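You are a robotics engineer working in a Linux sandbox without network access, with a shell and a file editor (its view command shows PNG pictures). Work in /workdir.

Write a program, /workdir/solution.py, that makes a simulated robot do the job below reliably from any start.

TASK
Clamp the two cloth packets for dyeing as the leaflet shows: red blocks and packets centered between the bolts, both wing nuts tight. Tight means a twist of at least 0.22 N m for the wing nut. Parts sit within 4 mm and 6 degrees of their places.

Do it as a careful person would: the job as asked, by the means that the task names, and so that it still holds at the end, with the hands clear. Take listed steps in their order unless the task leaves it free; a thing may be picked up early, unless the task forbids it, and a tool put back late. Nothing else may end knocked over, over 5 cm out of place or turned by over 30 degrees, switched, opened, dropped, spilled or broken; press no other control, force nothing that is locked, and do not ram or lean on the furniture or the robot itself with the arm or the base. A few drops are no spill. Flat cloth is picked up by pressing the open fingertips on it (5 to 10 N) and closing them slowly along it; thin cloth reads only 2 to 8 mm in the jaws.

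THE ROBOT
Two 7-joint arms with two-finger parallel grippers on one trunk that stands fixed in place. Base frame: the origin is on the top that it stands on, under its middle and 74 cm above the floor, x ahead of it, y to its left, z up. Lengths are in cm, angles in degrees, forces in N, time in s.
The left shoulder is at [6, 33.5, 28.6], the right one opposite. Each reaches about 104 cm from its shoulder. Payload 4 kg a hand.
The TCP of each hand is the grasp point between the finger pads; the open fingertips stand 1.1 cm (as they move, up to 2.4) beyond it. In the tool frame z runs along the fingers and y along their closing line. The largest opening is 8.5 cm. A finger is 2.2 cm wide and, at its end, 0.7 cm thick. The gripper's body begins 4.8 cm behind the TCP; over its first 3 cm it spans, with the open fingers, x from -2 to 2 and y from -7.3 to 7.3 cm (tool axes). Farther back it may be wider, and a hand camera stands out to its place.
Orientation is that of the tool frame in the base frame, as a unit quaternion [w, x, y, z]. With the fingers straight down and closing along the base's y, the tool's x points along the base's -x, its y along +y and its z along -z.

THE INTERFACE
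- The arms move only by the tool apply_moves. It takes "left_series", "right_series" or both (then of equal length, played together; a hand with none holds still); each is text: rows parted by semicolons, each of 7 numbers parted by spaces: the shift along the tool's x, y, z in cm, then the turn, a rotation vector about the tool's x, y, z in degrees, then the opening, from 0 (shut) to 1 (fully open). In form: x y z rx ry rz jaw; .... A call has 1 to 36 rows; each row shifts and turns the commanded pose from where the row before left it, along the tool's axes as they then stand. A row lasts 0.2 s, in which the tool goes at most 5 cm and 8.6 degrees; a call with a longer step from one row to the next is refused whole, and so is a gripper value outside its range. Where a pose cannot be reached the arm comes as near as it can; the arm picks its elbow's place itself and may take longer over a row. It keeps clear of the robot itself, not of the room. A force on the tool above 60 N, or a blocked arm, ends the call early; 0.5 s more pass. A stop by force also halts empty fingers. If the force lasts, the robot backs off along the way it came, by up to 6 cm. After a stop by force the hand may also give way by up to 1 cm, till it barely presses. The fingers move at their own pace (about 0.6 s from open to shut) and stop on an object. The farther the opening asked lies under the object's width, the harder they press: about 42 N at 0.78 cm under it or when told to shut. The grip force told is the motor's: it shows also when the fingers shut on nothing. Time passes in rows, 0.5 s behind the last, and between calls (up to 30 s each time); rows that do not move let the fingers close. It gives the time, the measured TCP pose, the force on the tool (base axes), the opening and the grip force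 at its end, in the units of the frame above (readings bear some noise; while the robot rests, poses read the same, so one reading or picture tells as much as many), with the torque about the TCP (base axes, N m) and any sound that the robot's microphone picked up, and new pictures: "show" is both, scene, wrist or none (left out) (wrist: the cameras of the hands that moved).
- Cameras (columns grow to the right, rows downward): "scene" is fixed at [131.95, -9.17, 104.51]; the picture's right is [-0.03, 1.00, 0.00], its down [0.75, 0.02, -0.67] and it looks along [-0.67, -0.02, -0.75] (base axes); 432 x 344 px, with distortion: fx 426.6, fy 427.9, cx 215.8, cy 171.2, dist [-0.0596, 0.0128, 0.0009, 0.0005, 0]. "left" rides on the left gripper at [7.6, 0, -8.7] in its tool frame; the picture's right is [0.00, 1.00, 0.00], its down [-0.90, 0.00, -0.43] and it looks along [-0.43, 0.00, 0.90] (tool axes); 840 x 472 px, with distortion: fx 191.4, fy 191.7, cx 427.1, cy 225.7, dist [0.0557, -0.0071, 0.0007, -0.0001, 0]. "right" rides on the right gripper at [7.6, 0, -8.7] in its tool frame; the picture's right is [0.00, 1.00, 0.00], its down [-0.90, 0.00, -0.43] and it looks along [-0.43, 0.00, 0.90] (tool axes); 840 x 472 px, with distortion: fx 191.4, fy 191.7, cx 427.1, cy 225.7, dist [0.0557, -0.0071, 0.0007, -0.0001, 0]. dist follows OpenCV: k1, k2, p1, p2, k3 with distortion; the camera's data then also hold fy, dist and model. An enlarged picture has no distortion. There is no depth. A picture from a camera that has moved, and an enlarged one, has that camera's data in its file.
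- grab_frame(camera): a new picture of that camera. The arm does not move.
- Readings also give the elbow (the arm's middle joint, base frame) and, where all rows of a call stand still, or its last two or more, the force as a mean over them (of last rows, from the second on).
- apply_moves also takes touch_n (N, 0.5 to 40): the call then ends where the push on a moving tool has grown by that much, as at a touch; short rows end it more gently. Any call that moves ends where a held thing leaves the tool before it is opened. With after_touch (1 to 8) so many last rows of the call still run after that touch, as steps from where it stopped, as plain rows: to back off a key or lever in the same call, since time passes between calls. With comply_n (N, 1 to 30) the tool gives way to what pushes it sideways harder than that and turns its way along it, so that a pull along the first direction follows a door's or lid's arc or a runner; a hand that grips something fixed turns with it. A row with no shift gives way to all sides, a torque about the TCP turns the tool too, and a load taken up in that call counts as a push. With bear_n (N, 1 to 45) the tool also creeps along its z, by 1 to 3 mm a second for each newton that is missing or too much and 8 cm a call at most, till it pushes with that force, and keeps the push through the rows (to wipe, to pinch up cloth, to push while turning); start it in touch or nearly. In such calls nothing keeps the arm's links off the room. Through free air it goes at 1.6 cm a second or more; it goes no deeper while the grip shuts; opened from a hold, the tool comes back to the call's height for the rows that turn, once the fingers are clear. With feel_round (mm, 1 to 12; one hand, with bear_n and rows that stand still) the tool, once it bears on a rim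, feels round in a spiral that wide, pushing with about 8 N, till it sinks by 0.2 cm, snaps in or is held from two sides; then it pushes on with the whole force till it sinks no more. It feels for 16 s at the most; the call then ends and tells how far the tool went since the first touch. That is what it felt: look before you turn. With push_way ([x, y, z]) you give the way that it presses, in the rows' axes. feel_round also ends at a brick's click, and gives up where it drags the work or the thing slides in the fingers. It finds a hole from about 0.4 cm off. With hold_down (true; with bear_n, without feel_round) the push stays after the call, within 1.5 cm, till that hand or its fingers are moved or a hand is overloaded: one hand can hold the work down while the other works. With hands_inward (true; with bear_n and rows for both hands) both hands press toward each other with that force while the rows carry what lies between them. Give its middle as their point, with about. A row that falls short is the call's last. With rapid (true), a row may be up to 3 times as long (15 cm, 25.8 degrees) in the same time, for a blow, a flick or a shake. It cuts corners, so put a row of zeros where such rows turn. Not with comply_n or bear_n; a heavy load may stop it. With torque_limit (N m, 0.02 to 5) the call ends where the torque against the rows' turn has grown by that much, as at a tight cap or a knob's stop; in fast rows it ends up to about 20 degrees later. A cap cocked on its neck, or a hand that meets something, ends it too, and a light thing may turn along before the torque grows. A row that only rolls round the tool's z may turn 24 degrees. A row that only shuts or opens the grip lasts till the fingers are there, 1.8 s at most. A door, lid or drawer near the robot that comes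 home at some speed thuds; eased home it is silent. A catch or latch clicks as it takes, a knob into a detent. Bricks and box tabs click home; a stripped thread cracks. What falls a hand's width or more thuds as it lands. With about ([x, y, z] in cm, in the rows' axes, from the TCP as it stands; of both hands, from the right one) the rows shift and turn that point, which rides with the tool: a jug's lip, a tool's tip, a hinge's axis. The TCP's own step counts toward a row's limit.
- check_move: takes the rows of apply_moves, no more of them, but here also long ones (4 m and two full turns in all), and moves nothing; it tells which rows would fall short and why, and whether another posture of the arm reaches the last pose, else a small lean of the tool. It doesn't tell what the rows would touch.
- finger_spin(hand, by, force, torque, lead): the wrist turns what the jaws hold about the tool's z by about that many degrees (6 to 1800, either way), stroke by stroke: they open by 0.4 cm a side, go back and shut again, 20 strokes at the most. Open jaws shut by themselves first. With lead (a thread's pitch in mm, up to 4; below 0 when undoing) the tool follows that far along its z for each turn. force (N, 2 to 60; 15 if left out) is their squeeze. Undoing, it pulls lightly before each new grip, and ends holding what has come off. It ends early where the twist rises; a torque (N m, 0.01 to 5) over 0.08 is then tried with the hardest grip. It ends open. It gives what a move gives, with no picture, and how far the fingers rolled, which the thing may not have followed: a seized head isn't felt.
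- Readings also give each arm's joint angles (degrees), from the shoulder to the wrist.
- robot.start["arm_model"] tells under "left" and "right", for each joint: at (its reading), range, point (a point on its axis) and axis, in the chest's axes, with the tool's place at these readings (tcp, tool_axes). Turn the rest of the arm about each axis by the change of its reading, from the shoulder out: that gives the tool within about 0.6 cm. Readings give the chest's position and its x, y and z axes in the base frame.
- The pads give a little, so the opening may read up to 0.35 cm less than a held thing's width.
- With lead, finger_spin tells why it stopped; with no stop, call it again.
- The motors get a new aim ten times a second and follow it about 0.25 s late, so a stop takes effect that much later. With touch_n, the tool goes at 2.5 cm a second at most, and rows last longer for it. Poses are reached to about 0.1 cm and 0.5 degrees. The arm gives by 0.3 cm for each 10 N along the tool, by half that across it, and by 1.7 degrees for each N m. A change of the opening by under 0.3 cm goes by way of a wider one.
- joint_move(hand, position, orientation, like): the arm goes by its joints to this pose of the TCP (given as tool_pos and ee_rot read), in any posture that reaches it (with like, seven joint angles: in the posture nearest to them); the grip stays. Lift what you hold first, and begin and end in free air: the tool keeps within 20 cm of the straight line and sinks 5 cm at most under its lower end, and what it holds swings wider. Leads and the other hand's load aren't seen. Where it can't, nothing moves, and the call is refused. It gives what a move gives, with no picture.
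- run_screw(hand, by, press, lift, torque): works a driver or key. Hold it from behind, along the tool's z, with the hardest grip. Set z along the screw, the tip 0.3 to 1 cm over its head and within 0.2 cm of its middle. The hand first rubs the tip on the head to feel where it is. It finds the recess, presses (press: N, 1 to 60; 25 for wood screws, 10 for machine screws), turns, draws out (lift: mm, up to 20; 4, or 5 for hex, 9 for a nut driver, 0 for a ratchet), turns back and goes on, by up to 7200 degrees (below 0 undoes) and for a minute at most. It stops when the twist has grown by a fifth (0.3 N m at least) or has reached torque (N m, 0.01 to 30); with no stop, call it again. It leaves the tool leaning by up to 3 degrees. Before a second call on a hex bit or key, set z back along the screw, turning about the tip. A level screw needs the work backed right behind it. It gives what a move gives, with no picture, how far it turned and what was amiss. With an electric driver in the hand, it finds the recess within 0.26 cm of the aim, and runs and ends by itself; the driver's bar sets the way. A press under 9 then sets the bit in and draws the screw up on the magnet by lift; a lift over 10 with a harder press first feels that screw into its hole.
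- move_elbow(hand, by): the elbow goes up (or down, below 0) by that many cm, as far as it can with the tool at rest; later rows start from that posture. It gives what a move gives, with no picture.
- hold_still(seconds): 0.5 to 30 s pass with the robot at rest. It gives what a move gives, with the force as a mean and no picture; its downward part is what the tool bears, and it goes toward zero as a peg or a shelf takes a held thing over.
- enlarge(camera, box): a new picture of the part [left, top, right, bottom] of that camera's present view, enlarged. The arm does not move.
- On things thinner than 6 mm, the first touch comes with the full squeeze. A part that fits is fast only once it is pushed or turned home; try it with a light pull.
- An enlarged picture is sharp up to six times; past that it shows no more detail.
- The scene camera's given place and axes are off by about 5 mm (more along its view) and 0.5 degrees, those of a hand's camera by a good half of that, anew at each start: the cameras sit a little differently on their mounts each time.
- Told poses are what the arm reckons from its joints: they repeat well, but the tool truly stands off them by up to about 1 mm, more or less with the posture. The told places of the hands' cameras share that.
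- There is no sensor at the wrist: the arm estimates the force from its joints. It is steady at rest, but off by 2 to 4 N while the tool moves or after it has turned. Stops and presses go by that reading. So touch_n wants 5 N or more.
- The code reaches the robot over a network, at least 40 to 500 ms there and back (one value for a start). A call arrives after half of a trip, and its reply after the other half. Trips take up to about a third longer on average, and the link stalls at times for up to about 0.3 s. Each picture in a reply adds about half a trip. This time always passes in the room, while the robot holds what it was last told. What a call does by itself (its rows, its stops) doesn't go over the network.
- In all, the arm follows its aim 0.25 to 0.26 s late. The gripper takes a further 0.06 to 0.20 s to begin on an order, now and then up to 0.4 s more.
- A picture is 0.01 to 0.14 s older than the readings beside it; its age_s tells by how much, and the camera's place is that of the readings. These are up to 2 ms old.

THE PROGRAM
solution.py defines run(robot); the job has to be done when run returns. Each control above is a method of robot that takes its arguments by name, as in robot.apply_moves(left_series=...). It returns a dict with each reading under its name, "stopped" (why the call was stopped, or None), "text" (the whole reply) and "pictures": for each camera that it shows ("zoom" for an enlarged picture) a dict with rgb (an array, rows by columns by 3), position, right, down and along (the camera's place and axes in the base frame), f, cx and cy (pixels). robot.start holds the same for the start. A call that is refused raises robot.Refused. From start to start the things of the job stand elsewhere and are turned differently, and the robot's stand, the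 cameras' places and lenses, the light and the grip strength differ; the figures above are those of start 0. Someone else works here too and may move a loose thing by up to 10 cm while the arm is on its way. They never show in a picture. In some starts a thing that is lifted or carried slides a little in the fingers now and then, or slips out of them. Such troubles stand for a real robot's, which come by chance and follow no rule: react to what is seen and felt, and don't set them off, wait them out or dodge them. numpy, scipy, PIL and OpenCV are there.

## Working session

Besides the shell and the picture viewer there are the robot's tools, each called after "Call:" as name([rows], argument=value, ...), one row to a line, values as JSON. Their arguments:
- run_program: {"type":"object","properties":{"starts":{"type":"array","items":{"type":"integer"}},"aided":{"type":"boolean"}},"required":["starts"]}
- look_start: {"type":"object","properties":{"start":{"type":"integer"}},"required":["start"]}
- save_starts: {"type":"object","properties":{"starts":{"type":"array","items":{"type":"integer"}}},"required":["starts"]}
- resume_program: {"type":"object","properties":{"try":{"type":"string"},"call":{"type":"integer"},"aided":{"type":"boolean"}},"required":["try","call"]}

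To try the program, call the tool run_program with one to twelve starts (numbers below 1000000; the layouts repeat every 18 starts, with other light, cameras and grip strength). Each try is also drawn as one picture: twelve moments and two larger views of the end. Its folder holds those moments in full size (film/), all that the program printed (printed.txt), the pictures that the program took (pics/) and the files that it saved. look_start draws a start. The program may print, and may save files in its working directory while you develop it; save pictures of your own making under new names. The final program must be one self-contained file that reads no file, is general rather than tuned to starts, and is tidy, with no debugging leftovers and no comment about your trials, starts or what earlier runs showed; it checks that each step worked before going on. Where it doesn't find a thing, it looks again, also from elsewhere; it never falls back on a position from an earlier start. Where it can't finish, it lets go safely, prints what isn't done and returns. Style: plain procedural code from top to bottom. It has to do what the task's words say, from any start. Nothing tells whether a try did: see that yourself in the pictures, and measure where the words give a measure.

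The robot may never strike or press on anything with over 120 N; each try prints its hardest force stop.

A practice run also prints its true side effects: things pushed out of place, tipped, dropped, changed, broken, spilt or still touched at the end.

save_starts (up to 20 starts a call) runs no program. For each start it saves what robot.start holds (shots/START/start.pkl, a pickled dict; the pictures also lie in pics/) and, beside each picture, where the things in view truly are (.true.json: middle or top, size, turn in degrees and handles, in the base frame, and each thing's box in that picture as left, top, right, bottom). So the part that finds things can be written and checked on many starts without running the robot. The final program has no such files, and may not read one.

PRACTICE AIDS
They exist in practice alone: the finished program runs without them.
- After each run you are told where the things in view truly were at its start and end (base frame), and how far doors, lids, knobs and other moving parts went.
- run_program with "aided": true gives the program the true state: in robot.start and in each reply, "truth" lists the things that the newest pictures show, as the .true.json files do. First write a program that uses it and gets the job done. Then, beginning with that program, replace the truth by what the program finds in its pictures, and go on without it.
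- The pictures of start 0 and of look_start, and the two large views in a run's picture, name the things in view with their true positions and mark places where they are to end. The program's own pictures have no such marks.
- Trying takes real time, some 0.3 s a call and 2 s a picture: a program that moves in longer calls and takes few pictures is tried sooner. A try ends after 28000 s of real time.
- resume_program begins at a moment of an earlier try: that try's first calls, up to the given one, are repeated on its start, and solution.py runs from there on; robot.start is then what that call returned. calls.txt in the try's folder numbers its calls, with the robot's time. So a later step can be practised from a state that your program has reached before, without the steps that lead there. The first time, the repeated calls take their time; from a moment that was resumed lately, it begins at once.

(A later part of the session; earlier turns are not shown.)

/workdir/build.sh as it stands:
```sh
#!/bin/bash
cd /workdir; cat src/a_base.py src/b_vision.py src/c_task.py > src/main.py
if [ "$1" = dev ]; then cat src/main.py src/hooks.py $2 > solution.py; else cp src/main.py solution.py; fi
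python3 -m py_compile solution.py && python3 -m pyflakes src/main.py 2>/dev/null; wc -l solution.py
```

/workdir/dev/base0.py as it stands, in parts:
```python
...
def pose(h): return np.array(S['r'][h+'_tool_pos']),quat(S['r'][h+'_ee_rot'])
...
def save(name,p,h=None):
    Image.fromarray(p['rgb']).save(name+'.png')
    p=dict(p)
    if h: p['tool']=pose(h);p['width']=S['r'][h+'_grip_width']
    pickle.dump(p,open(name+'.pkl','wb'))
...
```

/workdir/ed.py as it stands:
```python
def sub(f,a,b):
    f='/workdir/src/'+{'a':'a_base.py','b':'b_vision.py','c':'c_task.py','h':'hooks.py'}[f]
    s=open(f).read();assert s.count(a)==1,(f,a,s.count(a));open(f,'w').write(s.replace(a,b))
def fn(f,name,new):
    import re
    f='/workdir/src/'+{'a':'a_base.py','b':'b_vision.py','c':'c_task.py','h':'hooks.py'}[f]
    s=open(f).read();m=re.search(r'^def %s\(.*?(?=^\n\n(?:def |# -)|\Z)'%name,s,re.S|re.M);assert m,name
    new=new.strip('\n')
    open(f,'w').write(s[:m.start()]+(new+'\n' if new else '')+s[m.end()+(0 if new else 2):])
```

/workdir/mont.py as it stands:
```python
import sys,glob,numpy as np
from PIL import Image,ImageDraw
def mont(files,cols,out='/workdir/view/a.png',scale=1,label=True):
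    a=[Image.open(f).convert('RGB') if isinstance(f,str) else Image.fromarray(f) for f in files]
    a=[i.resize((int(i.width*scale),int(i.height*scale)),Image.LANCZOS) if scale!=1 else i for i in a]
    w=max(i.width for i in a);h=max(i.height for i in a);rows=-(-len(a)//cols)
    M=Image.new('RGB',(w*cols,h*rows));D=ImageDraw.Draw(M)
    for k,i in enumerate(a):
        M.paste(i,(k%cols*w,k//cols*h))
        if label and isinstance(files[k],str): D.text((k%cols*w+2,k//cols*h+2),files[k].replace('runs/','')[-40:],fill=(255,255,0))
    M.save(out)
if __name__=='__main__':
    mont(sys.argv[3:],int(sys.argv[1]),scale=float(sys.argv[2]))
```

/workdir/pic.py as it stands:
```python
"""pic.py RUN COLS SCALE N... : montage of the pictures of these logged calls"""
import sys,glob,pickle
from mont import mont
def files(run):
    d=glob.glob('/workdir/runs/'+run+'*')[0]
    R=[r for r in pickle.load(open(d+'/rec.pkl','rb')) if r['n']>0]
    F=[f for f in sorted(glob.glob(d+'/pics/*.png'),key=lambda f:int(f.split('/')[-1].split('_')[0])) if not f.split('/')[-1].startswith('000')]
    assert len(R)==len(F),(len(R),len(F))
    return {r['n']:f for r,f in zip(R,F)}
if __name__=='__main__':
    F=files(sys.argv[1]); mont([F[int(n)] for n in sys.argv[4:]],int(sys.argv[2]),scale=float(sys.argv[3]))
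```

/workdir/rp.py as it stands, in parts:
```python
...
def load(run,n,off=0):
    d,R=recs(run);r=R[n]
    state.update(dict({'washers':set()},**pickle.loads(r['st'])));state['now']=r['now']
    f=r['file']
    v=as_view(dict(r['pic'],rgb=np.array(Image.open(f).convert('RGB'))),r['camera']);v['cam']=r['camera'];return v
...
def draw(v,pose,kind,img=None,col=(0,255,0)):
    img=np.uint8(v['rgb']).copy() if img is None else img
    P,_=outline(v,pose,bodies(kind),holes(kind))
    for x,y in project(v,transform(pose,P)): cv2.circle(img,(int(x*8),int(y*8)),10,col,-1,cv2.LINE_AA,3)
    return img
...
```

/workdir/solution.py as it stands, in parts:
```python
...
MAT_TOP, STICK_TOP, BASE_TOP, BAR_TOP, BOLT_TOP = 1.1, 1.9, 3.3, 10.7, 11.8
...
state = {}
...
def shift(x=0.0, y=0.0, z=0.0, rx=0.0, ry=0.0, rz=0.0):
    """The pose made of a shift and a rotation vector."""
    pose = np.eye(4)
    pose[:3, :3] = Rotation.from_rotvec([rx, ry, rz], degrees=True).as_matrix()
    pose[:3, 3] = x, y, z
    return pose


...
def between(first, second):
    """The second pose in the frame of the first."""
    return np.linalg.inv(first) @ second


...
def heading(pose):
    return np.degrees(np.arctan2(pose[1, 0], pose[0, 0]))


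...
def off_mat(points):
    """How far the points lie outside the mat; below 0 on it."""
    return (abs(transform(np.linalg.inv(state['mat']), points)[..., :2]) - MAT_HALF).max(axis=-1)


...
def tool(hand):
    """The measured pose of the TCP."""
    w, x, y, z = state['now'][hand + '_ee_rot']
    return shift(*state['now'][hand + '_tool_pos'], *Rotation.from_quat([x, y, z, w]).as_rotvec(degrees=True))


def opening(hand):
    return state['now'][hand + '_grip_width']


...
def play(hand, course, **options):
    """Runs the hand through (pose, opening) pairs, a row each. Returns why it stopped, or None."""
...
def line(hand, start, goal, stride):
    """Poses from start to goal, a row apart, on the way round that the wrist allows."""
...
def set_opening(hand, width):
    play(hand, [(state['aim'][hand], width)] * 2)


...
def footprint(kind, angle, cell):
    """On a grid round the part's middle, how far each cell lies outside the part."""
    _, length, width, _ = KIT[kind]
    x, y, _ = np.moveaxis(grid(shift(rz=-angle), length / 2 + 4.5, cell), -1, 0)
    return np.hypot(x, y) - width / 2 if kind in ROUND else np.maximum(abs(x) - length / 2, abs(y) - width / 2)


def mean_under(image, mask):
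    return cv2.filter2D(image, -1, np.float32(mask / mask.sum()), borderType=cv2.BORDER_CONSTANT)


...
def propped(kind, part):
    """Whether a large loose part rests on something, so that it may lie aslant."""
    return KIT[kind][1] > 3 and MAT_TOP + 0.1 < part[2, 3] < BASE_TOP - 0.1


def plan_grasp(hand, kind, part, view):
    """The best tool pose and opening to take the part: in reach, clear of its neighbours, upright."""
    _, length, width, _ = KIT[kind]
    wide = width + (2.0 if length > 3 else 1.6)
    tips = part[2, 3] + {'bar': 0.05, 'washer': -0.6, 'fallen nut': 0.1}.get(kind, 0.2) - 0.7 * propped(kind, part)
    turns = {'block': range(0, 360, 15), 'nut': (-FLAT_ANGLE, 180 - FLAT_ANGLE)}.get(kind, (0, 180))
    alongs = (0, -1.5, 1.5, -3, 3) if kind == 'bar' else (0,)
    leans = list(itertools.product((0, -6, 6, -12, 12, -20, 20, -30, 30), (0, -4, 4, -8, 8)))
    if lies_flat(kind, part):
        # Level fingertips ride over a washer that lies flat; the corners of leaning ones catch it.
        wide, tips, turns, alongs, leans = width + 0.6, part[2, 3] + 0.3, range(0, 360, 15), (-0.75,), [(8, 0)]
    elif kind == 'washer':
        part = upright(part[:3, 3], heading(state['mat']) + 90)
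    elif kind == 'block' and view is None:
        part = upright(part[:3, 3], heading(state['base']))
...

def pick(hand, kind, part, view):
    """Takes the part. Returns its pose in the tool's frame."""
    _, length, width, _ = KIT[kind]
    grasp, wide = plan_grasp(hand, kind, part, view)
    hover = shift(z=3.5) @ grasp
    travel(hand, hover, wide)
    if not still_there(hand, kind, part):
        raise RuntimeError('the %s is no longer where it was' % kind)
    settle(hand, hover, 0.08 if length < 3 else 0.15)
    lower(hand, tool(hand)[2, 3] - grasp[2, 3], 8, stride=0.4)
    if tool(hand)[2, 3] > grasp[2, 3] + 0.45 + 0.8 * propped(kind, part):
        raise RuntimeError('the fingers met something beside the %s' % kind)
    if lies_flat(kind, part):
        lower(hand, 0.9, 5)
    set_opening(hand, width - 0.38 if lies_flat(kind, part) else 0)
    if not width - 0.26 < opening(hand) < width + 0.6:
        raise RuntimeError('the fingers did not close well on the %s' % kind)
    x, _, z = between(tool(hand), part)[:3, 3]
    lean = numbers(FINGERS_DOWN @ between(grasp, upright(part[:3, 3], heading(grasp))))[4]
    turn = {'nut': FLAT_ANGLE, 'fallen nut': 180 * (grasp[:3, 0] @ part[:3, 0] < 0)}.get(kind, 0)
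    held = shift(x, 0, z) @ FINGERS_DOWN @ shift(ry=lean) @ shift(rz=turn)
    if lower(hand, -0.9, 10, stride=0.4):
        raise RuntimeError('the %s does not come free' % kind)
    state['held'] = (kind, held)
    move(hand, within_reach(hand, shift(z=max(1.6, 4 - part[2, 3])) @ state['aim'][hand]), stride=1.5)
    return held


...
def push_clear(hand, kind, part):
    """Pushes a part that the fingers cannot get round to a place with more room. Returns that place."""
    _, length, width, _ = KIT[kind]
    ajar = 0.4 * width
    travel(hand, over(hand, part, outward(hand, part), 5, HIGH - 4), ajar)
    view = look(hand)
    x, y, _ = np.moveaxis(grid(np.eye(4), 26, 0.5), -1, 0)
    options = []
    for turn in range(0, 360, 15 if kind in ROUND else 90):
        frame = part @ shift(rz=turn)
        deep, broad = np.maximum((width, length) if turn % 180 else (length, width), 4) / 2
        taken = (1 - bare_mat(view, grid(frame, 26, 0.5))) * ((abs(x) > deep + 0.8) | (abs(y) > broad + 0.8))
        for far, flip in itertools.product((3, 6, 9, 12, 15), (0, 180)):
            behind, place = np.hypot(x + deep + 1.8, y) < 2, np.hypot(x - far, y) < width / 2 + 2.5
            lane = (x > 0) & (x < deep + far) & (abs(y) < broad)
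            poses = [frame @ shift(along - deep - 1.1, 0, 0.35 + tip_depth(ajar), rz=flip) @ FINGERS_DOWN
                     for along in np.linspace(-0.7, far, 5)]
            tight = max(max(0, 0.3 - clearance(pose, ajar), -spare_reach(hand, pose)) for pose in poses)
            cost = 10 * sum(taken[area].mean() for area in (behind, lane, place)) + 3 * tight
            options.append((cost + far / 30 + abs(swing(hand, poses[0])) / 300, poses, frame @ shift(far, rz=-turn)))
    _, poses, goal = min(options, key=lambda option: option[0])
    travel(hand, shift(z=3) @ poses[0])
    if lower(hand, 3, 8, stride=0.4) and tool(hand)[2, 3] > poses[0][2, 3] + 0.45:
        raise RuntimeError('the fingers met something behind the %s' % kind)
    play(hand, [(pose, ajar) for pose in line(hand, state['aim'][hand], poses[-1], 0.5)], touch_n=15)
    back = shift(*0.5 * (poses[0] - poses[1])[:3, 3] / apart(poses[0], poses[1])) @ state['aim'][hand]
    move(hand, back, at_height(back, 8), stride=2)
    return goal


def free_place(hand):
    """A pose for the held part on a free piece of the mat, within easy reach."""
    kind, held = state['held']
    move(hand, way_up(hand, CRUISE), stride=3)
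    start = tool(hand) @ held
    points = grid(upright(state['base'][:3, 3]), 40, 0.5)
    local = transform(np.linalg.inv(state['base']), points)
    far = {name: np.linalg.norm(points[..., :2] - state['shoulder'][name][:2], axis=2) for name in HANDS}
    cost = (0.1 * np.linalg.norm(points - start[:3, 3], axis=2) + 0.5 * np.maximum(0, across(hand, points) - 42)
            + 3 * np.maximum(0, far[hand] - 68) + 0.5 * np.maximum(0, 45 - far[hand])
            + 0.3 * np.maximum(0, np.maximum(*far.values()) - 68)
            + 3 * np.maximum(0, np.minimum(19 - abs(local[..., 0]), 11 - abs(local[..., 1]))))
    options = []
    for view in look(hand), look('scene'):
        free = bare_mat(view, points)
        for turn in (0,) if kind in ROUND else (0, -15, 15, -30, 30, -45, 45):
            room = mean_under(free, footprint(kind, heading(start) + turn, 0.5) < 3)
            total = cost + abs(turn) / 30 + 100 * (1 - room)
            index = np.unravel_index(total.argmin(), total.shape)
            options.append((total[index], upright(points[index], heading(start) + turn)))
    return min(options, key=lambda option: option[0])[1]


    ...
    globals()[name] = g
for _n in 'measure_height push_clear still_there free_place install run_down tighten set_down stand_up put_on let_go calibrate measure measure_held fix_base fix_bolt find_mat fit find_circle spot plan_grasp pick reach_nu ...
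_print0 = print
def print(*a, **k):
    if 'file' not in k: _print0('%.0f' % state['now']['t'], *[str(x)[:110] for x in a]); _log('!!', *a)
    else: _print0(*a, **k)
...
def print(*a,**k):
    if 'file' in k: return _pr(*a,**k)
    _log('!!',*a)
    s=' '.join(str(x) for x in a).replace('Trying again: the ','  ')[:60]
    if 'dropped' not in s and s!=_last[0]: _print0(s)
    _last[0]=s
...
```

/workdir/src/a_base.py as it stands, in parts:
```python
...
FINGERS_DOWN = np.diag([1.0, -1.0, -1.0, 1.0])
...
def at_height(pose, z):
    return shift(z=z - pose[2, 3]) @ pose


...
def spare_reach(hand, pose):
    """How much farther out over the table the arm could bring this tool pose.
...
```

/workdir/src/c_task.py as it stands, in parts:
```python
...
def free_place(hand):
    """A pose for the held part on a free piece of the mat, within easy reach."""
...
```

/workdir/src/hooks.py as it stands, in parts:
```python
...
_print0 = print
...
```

```bash
cd /workdir && awk '/== install \(5/,/== install \(6/' runs/046_start606/log.txt | grep -v "circle\|fit \|spot" | cut -c1-250 | head -60; awk '/== install \(4/,0' runs/046_start602/log.txt | grep -v "circle\|fit \|spot" | cut -c1-200 | sed -n 42,62p
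```

```text
 371.3 == install (5 False)
 378.2    #210 r 19  D[48.92 -45.45 32.96|h-15.1 t0.3] w 5.41 F [-0.8, 0.4, 1.7] Tz -0.15 J 14 22 45 80 -15 84 16  
 381.3    #211 l 12  D[57.41 16.60 18.06|h-18.2 t0.2] w 8.51 F [-2.1, -0.7, 2.7] Tz 0.36 J 11 38 -11 77 7 65 -5  
 381.3 measure (view212 washer [64.12 13.93 1.90|h0.0 t0.0]) -> [64.09 13.95 1.90|h0.0 t0.0] TRUE [64.0, 13.8, 2.0] y45.0 t0 z1.9 c0.0
 381.3 plan_grasp (left washer [64.09 13.95 1.90|h0.0 t0.0] view212) -> (D[64.09 13.95 3.68|h-45.0 t0.0] 4.00)  c0.0
 384.2    #213 l 8  D[64.11 13.86 7.23|h-45.1 t0.1] w 4.03 F [-1.8, -1.9, 1.9] Tz 0.33 J 11 55 -15 66 14 61 18  
 384.2 measure (view214 washer [64.09 13.95 1.90|h0.0 t0.0]) -> [64.01 13.88 1.90|h0.0 t0.0] TRUE [64.0, 13.8, 2.0] y45.0 t0 z1.9 c0.0
 384.2 still_there (left washer [64.09 13.95 1.90|h0.0 t0.0]) -> True  c0.1
 385.6    #215 l 1  D[64.01 14.02 7.21|h-45.1 t0.2] w 4.0 F [-1.4, -2.3, 1.6] Tz 0.16 J 11 54 -15 66 14 61 18  
 386.5    #216 l 1  D[64.16 13.92 7.15|h-45.1 t0.3] w 4.0 F [-1.5, -2.0, 2.0] Tz 0.23 J 11 55 -15 66 14 61 18  
 389.1    #217 l 9 {'touch_n': 8} D[64.18 13.91 3.70|h-45.1 t0.1] w 4.0 F [0.4, 1.0, 3.1] Tz 0.13 J 11 57 -14 67 14 57 18  
 390.6    #218 l 2  D[64.18 13.92 3.68|h-44.6 t0.1] w 2.4 F [0.4, 0.6, 2.7] Tz -0.02 J 11 57 -14 67 14 57 18  
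 390.6         truth washer(64.1 13.9 2.0 y45.0 t2)
 391.9    #219 l 3 {'touch_n': 10} D[64.13 13.94 4.64|h-44.6 t0.1] w 2.4 F [0.7, 0.4, -2.7] Tz 0.13 J 11 56 -14 67 14 58 18  
 391.9         truth washer(64.1 13.9 3.0 y45.0 t2)
 393.0    #220 l 2  D[64.13 13.92 6.74|h-44.6 t0.1] w 2.4 F [0.2, -0.8, -2.8] Tz 0.0 J 11 55 -15 66 14 61 18  
 393.0         truth washer(64.0 13.9 5.1 y45.0 t2)
 393.0 pick (left washer [64.09 13.95 1.90|h0.0 t0.0] view212) -> D[-0.08 0.00 1.78|h0.0 t0.0]  c0.2
 393.0 == put_on (left washer 10.70 1)
 395.1    #221 l 7  D[60.06 0.66 9.42|h-28.8 t0.2] w 2.4 F [0.7, -0.4, -3.0] Tz 0.24 J 26 55 -11 59 10 66 -8  
 395.1         truth washer(59.9 0.6 7.8 y61.0 t2)
 396.6    #222 l 2  D[60.09 0.66 9.42|h-28.8 t0.2] w 5.06 F [0.0, -0.4, -2.8] Tz 0.12 J 26 55 -11 59 10 66 -8  
 396.6         truth washer(59.9 0.6 1.2 y60.0 t0)
 398.3 !! Trying again: dropped
 398.3 == let_go ()
 399.9    #225 l 2  D[60.06 0.69 18.10|h-28.8 t0.3] w 5.06 F [-0.5, -0.3, -2.3] Tz 0.25 J 26 50 -12 52 9 78 -7  
 399.9 let_go () -> None  c0.0
 401.8    #226 l 6  D[45.98 11.77 18.06|h-28.8 t0.2] w 5.06 F [0.3, -0.1, -3.1] Tz 0.11 J 18 28 -14 96 7 57 -6  
 401.8 measure (view227 washer [52.66 8.17 10.70|h44.9 t0.0] 3.50) -> None TRUE [59.9, 0.6, 1.2] y60.0 t0 z1.1 c0.0
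 403.8    #228 l 4  D[43.41 5.99 18.01|h-45.2 t0.3] w 5.06 F [0.4, 0.0, -2.6] Tz 0.05 J 23 29 -18 94 10 58 0  
 403.8 fix_base (view229) -> True [47.07 2.59 1.10|h45.6 t0.0] TRUE [47.0, 2.5, 6.4] y45.0 t0 z1.1 c0.0
 403.8 find_on_clamp (left washer 10.70 1) -> None  c0.3
 407.0    #231 l 5  D[53.56 4.72 17.99|h-31.3 t0.3] w 5.06 F [-0.6, 1.3, -2.5] Tz 0.0 J 24 40 -13 74 9 68 -6  
 407.0 measure (view232 washer [60.02 0.73 1.10|h0.0 t0.0]) -> [60.04 0.76 1.10|h0.0 t0.0] TRUE [59.9, 0.6, 1.2] y60.0 t0 z1.1 c0.0
 407.0 plan_grasp (left washer [60.04 0.76 1.10|h0.0 t0.0] view232) -> (D[59.62 1.00 3.87|h-30.0 t8.0] 3.00)  c0.0
 409.6    #233 l 6  D[59.64 0.95 7.44|h-30.0 t8.0] w 3.04 F [-0.1, 0.5, 0.1] Tz 0.1 J 27 62 -10 47 9 79 -5  
 409.6 measure (view234 washer [60.04 0.76 1.10|h0.0 t0.0]) -> [59.99 0.69 1.10|h0.0 t0.0] TRUE [59.9, 0.6, 1.2] y60.0 t0 z1.1 c0.0
 409.6 still_there (left washer [60.04 0.76 1.10|h0.0 t0.0]) -> True  c0.1
 412.5    #235 l 9 {'touch_n': 8} D[59.61 0.97 3.78|h-30.0 t8.0] w 3.04 F [-0.5, -0.9, -0.2] Tz -0.03 J 27 65 -10 49 9 75 -5  
 414.2    #236 l 10 {'touch_n': 5} D[59.61 0.94 3.59|h-30.0 t8.0] w 3.04 F [-0.5, 0.4, 1.4] Tz 0.04 J 27 65 -10 49 9 75 -5 stopped in row 5 (left hand): the force on the tool changed by as much as was asked; the commanded pose now lies on the row's l
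 415.5    #237 l 2  D[59.65 0.94 3.63|h-30.0 t8.0] w 2.4 F [-0.1, 0.3, 1.3] Tz -0.09 J 27 65 -10 49 9 75 -5  
 415.5         truth washer(60.0 0.6 1.2 y59.0 t0)
 416.8    #238 l 3 {'touch_n': 10} D[59.62 0.91 4.52|h-30.0 t8.0] w 2.4 F [-0.1, 1.0, -2.3] Tz 0.06 J 27 64 -10 49 9 76 -5  
 416.8         truth washer(60.0 0.6 2.1 y59.0 t0)
 417.9    #239 l 2  D[59.62 0.95 7.36|h-30.0 t8.0] w 2.4 F [0.6, 1.7, -2.3] Tz 0.07 J 27 62 -10 47 9 79 -5  
 417.9         truth washer(60.0 0.6 4.9 y59.0 t0)
 417.9 pick (left washer [60.04 0.76 1.10|h0.0 t0.0] view232) -> D[0.77 0.00 2.45|h0.0 t8.0]  c0.1
 417.9 == put_on (left washer 10.70 1)
 420.3    #240 l 13  D[58.38 2.60 15.52|h-28.4 t7.9] w 1.98 F [1.1, 0.4, -1.1] Tz 0.19 J 26 55 -10 48 8 85 -5 stopped in row 9 (left hand): the held thing left the tool; the commanded pose is now the measured one ['heard: thud']
 420.3         truth washer(53.0 0.0 2.2 y75.0 t90)
 420.3 !! Trying again: a move was stopped: stopped in row 9 (left hand): the held thing left the tool; the commanded pose is now the measured one
 420.3 == let_go ()
 420.3 == set_down (left)
 421.2    #241 l 1  D[58.41 2.55 17.95|h-28.4 t7.8] w 1.98 F [1.3, 1.4, -1.9] Tz 0.03 J 26 54 -10 46 8 89 -5  
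 421.2 free_place (left) -> [60.57 0.59 1.10|h-28.4 t0.0]  c0.1
 423.8    #244 l 6  D[60.32 0.76 6.73|h-28.4 t7.8] w 1.98 F [0.1, 1.4, -1.0] Tz 0.03 J 28 64 -9 45 8 79 -6  
 428.1    #245 l 19 {'touch_n': 6} D[60.29 0.76 3.67|h-28.5 t7.9] w 1.98 F [-0.4, 0.0, 3.0] Tz -0.01 J 28 66 -9 46 8 76 -6 stopped in row 18 (left hand): the force on the tool changed by as much as was asked; the commanded pose now lies on the row's 
 429.7    #246 l 2  D[60.29 0.76 3.66|h-28.5 t7.9] w 4.42 F [0.0, -0.3, 1.7] Tz -0.01 J 28 66 -9 46 8 76 -6  
 431.2    #247 l 4  D[60.28 0.77 18.01|h-28.5 t7.8] w 4.42 F [0.3, -0.1, -0.9] Tz 0.12 J 28 59 -9 34 7 95 -5  
 431.2 set_down (left) -> [60.57 0.59 1.10|h-28.4 t0.0]  c0.2
 381.3    #215 l 3 {'touch_n': 10} D[72.27 5.56 4.50|h-87.1 t0.1] w 4.29 F [-0.5, -0.4, -0.5] Tz -0.09 J 17 77 -33 23 32 84 58  
 381.3         truth mp bar(72.3 3.8 2.7 y-87.0 t26)
 382.5    #216 l 2  D[72.33 5.55 6.51|h-87.1 t0.1] w 4.29 F [-1.1, -1.2, -1.4] Tz 0.01 J 18 76 -32 20 32 86 58  
 382.5         truth mp bar(72.4 3.9 4.7 y-87.0 t26)
 382.5 pick (left bar [72.42 4.10 2.00|h92.7 t0.0] view208) -> D[1.52 0.00 1.63|h0.0 t0.0]  c0.2
 382.5 == set_down (left)
 384.9    #217 l 4  D[70.50 6.32 17.93|h-87.1 t0.2] w 4.29 F [-1.0, -0.6, 0.3] Tz 0.25 J 18 68 -32 17 30 97 60  
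 384.9         truth mp bar(70.5 4.6 16.1 y-87.0 t26)
 384.9 free_place (left) -> [64.09 1.48 1.10|h-87.1 t0.0]  c0.2
 387.9    #220 l 8  D[63.97 2.97 5.69|h-87.0 t0.1] w 4.29 F [0.5, -0.5, -1.4] Tz -0.03 J 15 64 -33 53 31 70 44  
 387.9         truth mp bar(64.0 1.3 3.9 y-87.0 t26)
 390.3    #221 l 19 {'touch_n': 6} D[64.49 2.86 5.72|h-87.0 t1.6] w 2.48 F [1.8, 0.9, 13.8] Tz -0.32 J 15 64 -32 54 32 68 44 stopped in row 9 (left hand): the force on the tool changed by as much as w
 390.3         truth mp bar(65.2 1.2 3.2 y-87.0 t51)
 392.7    #222 l 2  D[64.85 2.82 6.38|h-87.0 t2.2] w 6.08 F [-1.6, 1.4, -1.3] Tz 0.03 J 15 63 -32 54 32 68 44  
 392.7         truth mp bar(65.2 1.1 3.1 y-87.0 t90)
 394.1    #223 l 3  D[64.29 2.78 16.24|h-87.0 t0.1] w 6.08 F [-0.5, 0.8, -1.8] Tz -0.13 J 18 58 -29 43 25 83 49  
 394.1 set_down (left) -> [64.09 1.48 1.10|h-87.1 t0.0]  c0.2
 398.6    #224 l 15  D[56.57 1.15 17.98|h2.7 t0.1] w 6.08 F [-0.1, 0.5, -0.6] Tz 0.0 J 26 46 -13 62 10 73 -41  
 404.2    #228 l 5  D[56.14 -4.76 28.96|h-0.1 t0.1] w 6.08 F [0.2, 1.4, -0.7] Tz 0.25 J 33 49 -12 35 9 97 -40  
 407.8    #230 l 7  D[56.23 15.26 29.00|h-0.1 t0.1] w 6.08 F [0.2, -0.3, -0.8] Tz 0.3 J 13 33 -13 66 7 82 -24  
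 412.1    #232 l 9  D[49.09 45.68 33.04|h14.9 t0.4] w 6.08 F [-0.4, -0.4, -0.4] Tz -0.07 J -21 19 -6 79 2 82 0  
```

```bash
cd /workdir && for d in runs/*_start*; do s=${d##*start}; if [ $((s%18)) = 8 ] && [ -f $d/log.txt ]; then echo "== $d"; grep -A14 "plan_grasp ([a-z]* bar" $d/log.txt | grep "plan_grasp\|#.* 2  D\|mp bar\|set_down\|!!" | cut -c1-150 | head -9; fi; done 2>&1 | tail -70
```

```text
== runs/025_start368
 181.6 plan_grasp (left bar [72.72 3.59 1.10|h89.4 t0.0] view93) -> (D[72.76 6.59 3.38|h-90.6 t0.0] 6.00)  c0.1
 192.8    #100 l 2  D[72.70 6.58 3.34|h-90.8 t0.3] w 4.28 F [0.7, 1.1, 1.3] Tz 0.13 J 17 78 -28 22 28 83 63  
 192.8         truth mp bar(72.6 3.7 1.7 y-91.0 t28)
 194.2         truth mp bar(72.6 3.6 2.6 y-91.0 t28)
 195.5    #102 l 2  D[72.63 6.51 7.20|h-90.8 t0.3] w 4.28 F [0.3, -2.6, -2.4] Tz -0.04 J 18 76 -28 19 27 88 64  
 195.5         truth mp bar(72.5 3.6 5.5 y-91.0 t28)
 195.5 == set_down (left)
 213.5 plan_grasp (left bar [42.27 19.87 1.10|h103.6 t0.0] view110) -> (D[42.97 16.95 3.38|h-76.4 t0.0] 6.00)  c0.1
 222.2    #116 l 2  D[42.99 16.92 3.37|h-76.5 t0.4] w 4.0 F [1.8, 0.9, 1.6] Tz 0.03 J 4 42 -28 113 34 34 21  
== runs/026_start386
 216.4 plan_grasp (left bar [72.55 3.66 1.10|h89.3 t0.0] view100) -> (D[72.57 5.16 3.38|h-90.7 t0.0] 6.00)  c0.1
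 225.8    #106 l 2  D[72.50 5.08 3.46|h-90.6 t0.1] w 4.28 F [-2.2, -0.7, 0.8] Tz 0.11 J 20 78 -18 20 18 84 64  
 225.8         truth mp bar(72.5 3.7 1.8 y-90.0 t29)
 227.1         truth mp bar(72.5 3.7 2.7 y-90.0 t29)
 228.4    #108 l 2  D[72.54 5.12 7.29|h-90.6 t0.1] w 4.28 F [1.1, -0.7, -3.2] Tz -0.27 J 21 76 -18 15 17 89 65  
 228.4         truth mp bar(72.5 3.7 5.6 y-90.0 t29)
 228.4 == set_down (left)
 229.9         truth mp bar(70.5 4.6 16.4 y-90.0 t29)
 245.5 plan_grasp (left bar [52.67 14.62 1.10|h133.5 t0.0] view116) -> (D[51.63 15.71 3.38|h-46.5 t0.0] 6.00)  c0.1
== runs/034_start404
 203.1 plan_grasp (left bar [72.61 3.63 1.10|h88.7 t0.0] view107) -> (D[72.68 6.63 3.38|h-91.3 t0.0] 6.00)  c0.1
 212.8    #114 l 2  D[72.69 6.60 3.37|h-91.5 t0.0] w 4.28 F [0.2, 0.2, -0.1] Tz 0.1 J 16 78 -33 23 33 83 63  
 215.2    #116 l 2  D[72.68 6.66 7.16|h-91.5 t0.2] w 4.28 F [0.2, 1.4, -1.3] Tz 0.03 J 17 76 -33 20 32 88 64  
 215.2 == set_down (left)
 230.7 plan_grasp (left bar [62.53 -1.59 1.10|h88.3 t0.0] view125) -> (D[62.53 -1.59 3.38|h-91.7 t0.0] 6.00)  c0.1
 238.6    #131 l 2  D[62.50 -1.56 3.42|h-92.1 t0.2] w 4.0 F [-0.8, -0.7, 0.7] Tz -0.13 J 20 67 -33 50 33 69 45  
 240.7    #133 l 2  D[62.54 -1.57 7.23|h-92.1 t0.1] w 4.0 F [0.9, -0.1, -1.5] Tz 0.01 J 20 65 -34 49 32 73 46  
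== runs/045_start602
 326.9 plan_grasp (left bar [72.79 3.58 1.10|h89.2 t0.0] view171) -> (D[72.84 6.58 3.38|h-90.8 t0.0] 6.00)  c0.1
 336.9    #178 l 2  D[72.78 6.50 3.36|h-90.8 t0.3] w 4.29 F [1.2, -0.4, -0.6] Tz -0.24 J 17 77 -28 23 27 82 63  
 336.9         truth mp bar(72.7 3.7 1.7 y-91.0 t26)
 338.2         truth mp bar(72.7 3.7 2.5 y-91.0 t26)
 339.2    #180 l 2  D[72.74 6.49 7.17|h-90.8 t0.3] w 4.29 F [-1.9, -0.5, -3.3] Tz -0.09 J 18 75 -28 20 27 87 64  
 339.2         truth mp bar(72.7 3.7 5.4 y-91.0 t26)
 339.2 == set_down (left)
 355.8 plan_grasp (left bar [62.65 1.01 1.10|h89.0 t0.0] view189) -> (D[62.65 1.01 3.38|h-91.0 t0.0] 6.00)  c0.1
 365.0    #195 l 2  D[62.67 0.97 3.48|h-90.9 t0.3] w 4.0 F [-0.4, 0.8, 0.4] Tz 0.18 J 18 65 -29 54 28 66 47  
== runs/046_start602
 345.9 plan_grasp (left bar [72.68 3.50 1.69|h89.3 t0.0] view194) -> (D[72.72 6.50 3.27|h-90.7 t0.0] 6.00)  c0.1
 355.9    #201 l 2  D[72.74 6.48 3.28|h-90.6 t0.1] w 4.29 F [0.0, -1.0, 0.4] Tz 0.02 J 17 77 -27 22 26 82 63  
 355.9         truth mp bar(72.7 3.7 1.7 y-91.0 t26)
 357.2         truth mp bar(72.7 3.7 2.7 y-91.0 t26)
 359.2    #203 l 2  D[72.74 6.53 6.38|h-90.6 t0.0] w 0.0 F [0.6, 0.2, -0.5] Tz -0.01 J 18 76 -27 20 26 86 64 stopped in row 2 (left hand): the held th
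 359.2         truth mp bar(72.4 3.9 1.8 y-87.0 t26)
 359.2 !! Trying again: a move was stopped: stopped in row 2 (left hand): the held thing left the tool; the commanded pose is now the measured one
 371.3 plan_grasp (left bar [72.42 4.10 2.00|h92.7 t0.0] view208) -> (D[72.35 5.60 3.59|h-87.3 t0.0] 6.00)  c0.1
 380.0    #214 l 2  D[72.29 5.61 3.63|h-87.1 t0.1] w 4.29 F [1.2, 0.5, -0.1] Tz -0.25 J 17 77 -33 23 32 83 58  
```

```bash
cd /workdir && for d in runs/034_start* runs/041_start*; do s=${d##*start}; n=$(grep -c "== set_down" $d/log.txt); [ $n -gt 0 ] && { echo "$s layout $((s%18)):"; grep -B1 -A9 "== set_down" $d/log.txt | grep " pick (\|free_place" | cut -c1-140; }; done; cat mkexp2.py; cat tl.py | head -20
```

```text
400 layout 4:
 241.5 pick (right bar [72.82 -15.39 1.10|h90.5 t0.0] view106) -> D[0.01 0.00 2.22|h0.0 t0.0]  c0.2
 243.1 free_place (right) -> [62.98 -3.54 1.10|h90.3 t0.0]  c0.1
401 layout 5:
 198.0 pick (right block [82.25 -27.22 1.10|h0.0 t0.0] view83) -> D[-0.09 0.00 2.25|h0.0 t12.0]  c0.4
 199.7 free_place (right) -> [71.40 -29.19 1.10|h-0.2 t0.0]  c0.1
404 layout 8:
 215.2 pick (left bar [72.61 3.63 1.10|h88.7 t0.0] view107) -> D[2.97 0.00 2.27|h0.0 t0.0]  c0.2
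 216.5 free_place (left) -> [63.04 -1.54 1.10|h-91.5 t0.0]  c0.1
409 layout 13:
 514.4 pick (left nut [76.07 14.49 1.10|h80.1 t0.0] view207) -> D[0.01 0.00 2.59|h-22.6 t6.0]  c0.2
 517.0 free_place (left) -> [63.53 2.68 1.10|h79.9 t0.0]  c0.1
411 layout 15:
 191.4 free_place (right) -> [54.95 -5.42 1.10|h45.4 t0.0]  c0.2
412 layout 16:
 176.4 pick (right block [82.41 -27.30 1.10|h0.0 t0.0] view75) -> D[-0.12 0.00 2.50|h0.0 t12.0]  c0.5
 178.1 free_place (right) -> [36.63 -3.69 1.10|h-0.0 t0.0]  c0.2
416 layout 2:
 344.7 free_place (left) -> [62.50 -2.48 1.10|h113.6 t0.0]  c0.2
 639.9 free_place (left) -> [62.53 -1.90 1.10|h40.1 t0.0]  c0.2
 676.9 free_place (left) -> [62.53 -0.90 1.10|h39.5 t0.0]  c0.2
 735.0 free_place (left) -> [62.53 -0.90 1.10|h13.1 t0.0]  c0.2
427 layout 13:
 448.1 pick (left nut [76.04 14.45 1.10|h80.2 t0.0] view214) -> D[-0.07 0.00 2.70|h-22.6 t6.0]  c0.2
 449.6 free_place (left) -> [63.07 2.51 1.10|h80.1 t0.0]  c0.2
"""mkexp2.py exp.py RUN:CALL ... : solution.py that resumes with the state recorded at or before CALL (chosen by robot time)"""
import sys,pickle,glob,base64,os
import numpy as np
f=sys.argv[1]; S={}
s0=pickle.load(open('/workdir/shots/0/start.pkl','rb'))
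for a in sys.argv[2:]:
    run,n=a.split(':'); n=int(n)
    d=glob.glob(f'/workdir/runs/{run}*')[0];R=[r for r in pickle.load(open(d+'/rec.pkl','rb')) if r['n']<=n]
    st=pickle.loads(R[-1]['st']); st.setdefault('washers',{1,-1} if st['top']>10.8 else set())
    st['wrist_way']={h:-np.sign(np.dot(s0['arm_model'][h]['axis'][6],s0['arm_model'][h]['tool_axes'][2])) for h in ('left','right')}
    t=[float(l.split()[1]) for l in open(d+'/calls.txt') if l.split()[0]==str(n)][0]
    S[t]=(a,n,st)
os.system('/workdir/build.sh dev >/dev/null')
open('/workdir/solution.py','a').write(f'''
import base64
_S=_pk.loads(base64.b64decode({base64.b64encode(pickle.dumps(S))!r}))
def resume(robot, hand):
    name,n,st=_S[min(_S,key=lambda t: abs(t-robot.start['t']))]
    state.clear(); state.update(st)
    state.update(robot=robot, now=dict(robot.start), working={{hand}}, aim={{}}, jaw={{}}, lens={{}}, held=None)
    _N[0]=n
    call('hold_still', seconds=0.5)
    for h in HANDS:
        v=look(h); state['lens'][h]=dict(v, in_tool=between(tool(h), v['told']))
        state['aim'][h], state['jaw'][h] = tool(h), opening(h)
    return name
def truth(kind, near):
    T=[t for t in state['now']['truth'] if t['name']==_NAMES[kind]]
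    return min(T, key=lambda t: np.linalg.norm(np.array(t['centre'])-near[:3,3]))
'''+open(f).read()+'''
_run0 = experiment
''')
import sys,re
out=[]
for l in open(sys.argv[1]):
    if '== tighten' in l: out.append('\n'+l.strip()+' |')
    if not out: continue
    m=re.search(r'#\d+ (\w) (\d+) (.*?)D\[(\S+) (\S+) (\S+)\|h(\S+) .*w (\S+) F (\[.*?\]) Tz (\S+)',l)
    if m and 1.3<float(m[8])<1.9: out.append(m[10])
    if m and 'bear' in m[3]: out.append('HOLD z%s F%s'%(m[6],m[9]))
    if ' torque (' in l: out.append('T'+l.split('->')[1].split()[0])
    if 'turn_nut' in l: out.append('=> '+l.split('->')[1].split()[0])
    if 'fix_base' in l: out.append('base'+l.split('TRUE')[-1][:28])
    if 'measure (' in l and 'nut' in l: out.append('nut'+l.split('TRUE')[-1][:28])
    if '!!' in l: out.append(l.strip())
print(*out)
```

```bash
cd /workdir && cat > e.py <<'E'
from ed import *
sub('c',"""    tips = part[2, 3] + {'bar': 0.05, 'washer': -0.6, 'fallen nut': 0.1}.get(kind, 0.2) - 0.7 * propped(kind, part)
""","""    lowest = max(MAT_TOP, part[2, 3] - 1) if propped(kind, part) else part[2, 3]
    tips = lowest + {'bar': 0.05, 'washer': -0.6, 'fallen nut': 0.1}.get(kind, 0.2)
""")
sub('c',"grasp[2, 3] + 0.45 + 0.8 * propped(kind, part):","grasp[2, 3] + (1.4 if propped(kind, part) else 0.45):")
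sub('c',"alongs = (0, -1.5, 1.5, -3, 3) if kind == 'bar' else (0,)","alongs = (0, -1.5, 1.5, -3, 3) if length > 10 else (0,)")
sub('c','''def pick(hand''','''def draw_onto_mat(hand, width):
    """With the fingers ajar round a part that hangs over the mat's edge, draws it inward till it lies flat."""
    set_opening(hand, width + 1)
    aim = state['aim'][hand]
    goal = min((aim @ shift(y=way) for way in (-3.5, 3.5)), key=lambda pose: off_mat(pose[:3, 3]))
    play(hand, [(pose, width + 1) for pose in line(hand, aim, goal, 0.4)], touch_n=15)
    set_opening(hand, width + 2)


def pick(hand''')
sub('c','''    x, _, z = between(tool(hand), part)[:3, 3]
''','''    if opening(hand) > width + 0.15 and abs(off_mat(part[:3, 3])) < 1.5:
        draw_onto_mat(hand, width)
        raise RuntimeError('the %s lay aslant on the edge of the mat' % kind)
    x, _, z = between(tool(hand), part)[:3, 3]
''')
sub('c','''            room = mean_under(free, footprint(kind, heading(start) + turn, 0.5) < 3)
            total = cost + abs(turn) / 30 + 100 * (1 - room)
''','''            outside = footprint(kind, heading(start) + turn, 0.5)
            crowded = 100 * (1 - mean_under(free, outside < 3)) + 1000 * (1 - mean_under(free, outside < 1))
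            total = cost + abs(turn) / 30 + crowded
''')
sub('c','''            cost = 10 * sum(taken[area].mean() for area in (behind, lane, place)) + 3 * tight
''','''            cost = 10 * (taken[behind].mean() + taken[lane].mean() + 3 * taken[place].mean()) + 3 * tight
''')
sub('h',"'measure_height push_clear","'draw_onto_mat measure_height push_clear")
E
python3 e.py; ./build.sh; awk 'length>120' solution.py; grep -n "free_place (" runs/046_start603/log.txt | head -3 | cut -c1-120; grep -n -B12 "free_place (" runs/046_start603/log.txt | grep -v "circle\|truth" | head -14 | cut -c1-160; python3 - <<'E'
import sys; sys.path.insert(0,'/workdir')
from pic import files
F=files('046_start603'); print(sorted(F)[70:100])
E
```

```text
1464 solution.py
435: 279.9 free_place (left) -> [65.44 0.99 1.10|h46.4 t0.0]  c0.2
472: 306.7 free_place (left) -> [65.44 0.99 1.10|h46.8 t0.0]  c0.2
506: 333.8 free_place (left) -> [65.43 0.98 1.10|h46.8 t0.0]  c0.2
423- 274.1    #161 l 10 {'touch_n': 8} D[77.55 8.49 3.40|h47.3 t12.7] w 6.03 F [-0.1, -0.3, 2.2] Tz 0.19 J 26 74 15 28 -5 70 -68  
424- 276.1    #162 l 2  D[77.61 8.50 3.73|h47.3 t12.8] w 4.03 F [0.4, -1.5, 5.4] Tz 0.07 J 26 74 15 28 -5 70 -68  
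426- 277.3    #163 l 3 {'touch_n': 10} D[77.55 8.52 4.23|h47.3 t12.7] w 4.03 F [0.8, 0.2, -1.8] Tz 0.06 J 26 74 15 28 -5 71 -68  
428- 278.5    #164 l 2  D[77.55 8.45 7.10|h47.3 t12.7] w 4.03 F [0.5, 1.6, -2.2] Tz 0.07 J 26 72 15 26 -4 75 -68  
430- 278.5 pick (left bar [77.86 8.57 1.10|h47.0 t0.0] view156) -> D[-0.34 0.00 2.62|h0.0 t12.0]  c0.2
431- 278.5 == set_down (left)
432- 279.9    #165 l 4  D[76.22 9.01 17.93|h47.3 t12.7] w 4.03 F [1.1, 1.5, -0.8] Tz 0.04 J 25 66 15 20 -4 87 -67  
435: 279.9 free_place (left) -> [65.44 0.99 1.10|h46.4 t0.0]  c0.2
--
460- 303.1    #179 l 2  D[65.68 1.25 3.39|h46.8 t0.2] w 4.0 F [-0.2, 0.3, 4.2] Tz -0.02 J 32 66 11 47 -10 68 -70  
462- 304.3    #180 l 3 {'touch_n': 10} D[65.56 1.26 4.04|h46.8 t0.2] w 4.0 F [-0.8, 0.5, -2.0] Tz -0.1 J 32 65 11 47 -10 69 -70  
464- 305.3    #181 l 2  D[65.62 1.25 6.45|h46.8 t0.3] w 4.0 F [-0.5, 1.2, -2.3] Tz -0.03 J 32 63 11 46 -10 71 -70  
466- 305.3 pick (left bar [65.64 1.26 1.64|h46.8 t0.0] view173) -> D[-0.02 0.00 1.75|h0.0 t0.0]  c0.2
467- 305.3 == set_down (left)
[211, 217, 218, 224, 226, 228, 234, 235, 241, 243, 245, 251, 252, 258, 260, 262, 268, 269, 275, 277, 279, 285, 286, 292, 294, 296, 302, 303, 309, 311]
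```

```bash
cd /workdir && cat > t18.py <<'E'
from rp import *
import re
ims=[]
for d in sorted(glob.glob('runs/034_start*')+glob.glob('runs/041_start*')+glob.glob('runs/046_start60[1368]')):
    run=os.path.basename(d); L=open(d+'/log.txt').read().split('\n'); k=0
    for i,l in enumerate(L):
        m=re.search(r'free_place \((\w+)\) -> (\[.*?\])',l)
        if not m or (k and '603' in run): continue
        k+=1
        n=[int(x.group(1)) for x in (re.search(r'#(\d+) ',y) for y in L[:i]) if x][-1]
        vs={'scene':load(run,n+2)}; vs[m.group(1)]=load(run,n+1)
        state['aim']={m.group(1):tool(m.group(1))}
        main.look=lambda c:vs[c]; main.move=lambda *a,**k:None
        p=free_place(m.group(1)); kind=state['held'][0]
        print(run,kind,m.group(2),'->',p[:2,3],'%.0f'%heading(p), 'reach %.1f'%spare_reach(m.group(1),at_height(p,7.5)@FINGERS_DOWN))
        im=draw(vs['scene'],p,kind if kind!='fallen nut' else 'block'); ims.append(im[90:330,110:400])
while len(ims)%5: ims.append(0*ims[0])
Image.fromarray(np.vstack([np.hstack(ims[i:i+5]) for i in range(0,len(ims),5)])).save('view/a.png')
E
python3 t18.py
```

```text
034_start400 bar [62.98 -3.54 1.10|h90.3 t0.0] -> [62.98 -3.54] 90 reach 7.7
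034_start401 block [71.40 -29.19 1.10|h-0.2 t0.0] -> [ 71.4  -29.19] -0 reach 6.4
034_start404 bar [63.04 -1.54 1.10|h-91.5 t0.0] -> [63.04 -1.54] -91 reach 5.3
034_start409 nut [63.53 2.68 1.10|h79.9 t0.0] -> [63.53  2.68] 80 reach 7.1
034_start411 bar [54.95 -5.42 1.10|h45.4 t0.0] -> [54.95 -5.42] 45 reach 15.6
041_start412 block [36.63 -3.69 1.10|h-0.0 t0.0] -> [36.63 -3.69] -0 reach 29.4
041_start416 nut [62.50 -2.48 1.10|h113.6 t0.0] -> [62.5  -2.48] 114 reach 5.4
041_start416 fallen nut [62.51 -3.96 1.10|h-109.2 t0.0] -> [62.51 -3.96] -109 reach 4.5
041_start416 fallen nut [62.53 -2.40 1.10|h151.3 t0.0] -> [62.53 -2.4 ] 151 reach 5.4
041_start416 fallen nut [62.53 -2.90 1.10|h72.6 t0.0] -> [62.53 -2.9 ] 73 reach 5.1
041_start416 fallen nut [62.53 -1.90 1.10|h40.1 t0.0] -> [62.53 -1.9 ] 40 reach 5.6
041_start416 fallen nut [62.53 -1.40 1.10|h43.9 t0.0] -> [62.53 -1.4 ] 44 reach 5.9
041_start416 fallen nut [62.53 -0.90 1.10|h39.5 t0.0] -> [62.53 -0.9 ] 39 reach 6.2
041_start416 fallen nut [62.53 -1.90 1.10|h27.0 t0.0] -> [62.53 -1.9 ] 27 reach 5.6
041_start416 fallen nut [62.53 -0.90 1.10|h13.1 t0.0] -> [62.53 -0.9 ] 13 reach 6.2
041_start416 fallen nut [62.53 0.10 1.10|h11.3 t0.0] -> [62.53  0.1 ] 11 reach 6.7
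041_start427 nut [63.07 2.51 1.10|h80.1 t0.0] -> [63.07  2.51] 80 reach 7.2
046_start601 block [62.56 -19.97 1.10|h90.1 t0.0] -> [ 62.56 -19.97] 90 reach 13.9
046_start601 yellow packet [50.08 -24.97 1.10|h88.9 t0.0] -> [ 50.08 -24.97] 89 reach 27.1
046_start601 block [49.56 -23.96 1.10|h90.0 t0.0] -> [ 49.56 -23.96] 90 reach 27.4
046_start601 fallen nut [62.58 3.53 1.10|h169.0 t0.0] -> [62.58  3.53] 169 reach 8.3
046_start601 fallen nut [63.08 3.03 1.10|h69.1 t0.0] -> [63.08  3.03] 69 reach 7.6
046_start603 bar [65.44 0.99 1.10|h46.4 t0.0] -> [59.94 25.49] 46 reach 17.5
046_start606 block [47.52 -13.01 1.10|h-44.9 t0.0] -> [ 47.52 -13.01] -45 reach 25.9
046_start606 washer [60.57 0.59 1.10|h-28.4 t0.0] -> [60.57  0.59] -28 reach 8.6
046_start608 block [48.01 -18.09 1.10|h-44.9 t0.0] -> [ 48.01 -18.09] -45 reach 27.3
```

View /workdir/view/a.png

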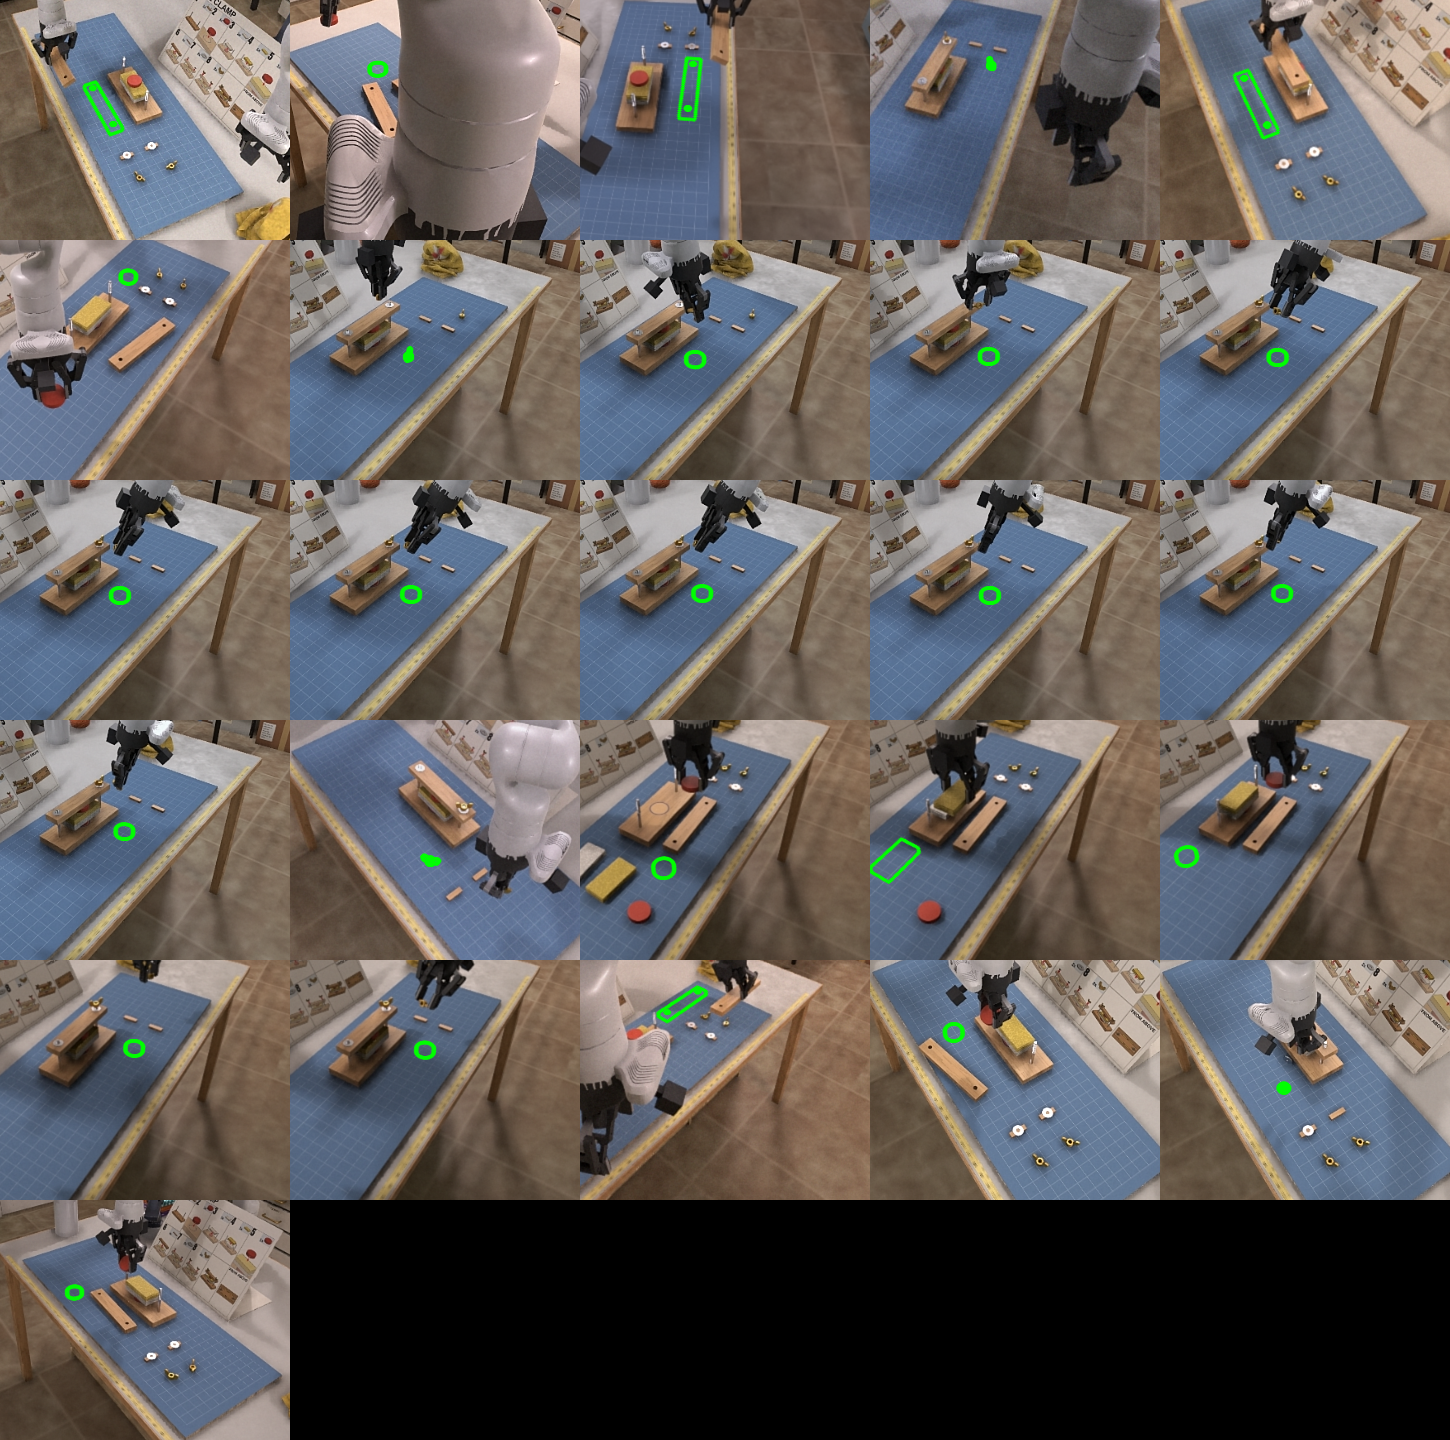

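```bash
cd /workdir && cat > dev/x7.py <<'E'
_inst=install
def install(step,carried=False):
    if step==4: return _inst(step,carried)
def put_on(hand,kind,level,side):
    t=[t for t in state['now']['truth'] if t['name']=='clamp bar']
    _print0('HELD w',opening(hand),t and (t[0]['centre'],t[0]['tilt']))
    raise LookupError('ok')
_d=draw_onto_mat
def draw_onto_mat(hand,width):
    _d(hand,width)
    t=[t for t in state['now']['truth'] if t['name']=='clamp bar']
    _print0('DRAWN',t and (t[0]['centre'],t[0]['tilt']), state['now'][hand+'_force'])
E
./build.sh dev dev/x7.py
```

```text
1553 solution.py
```

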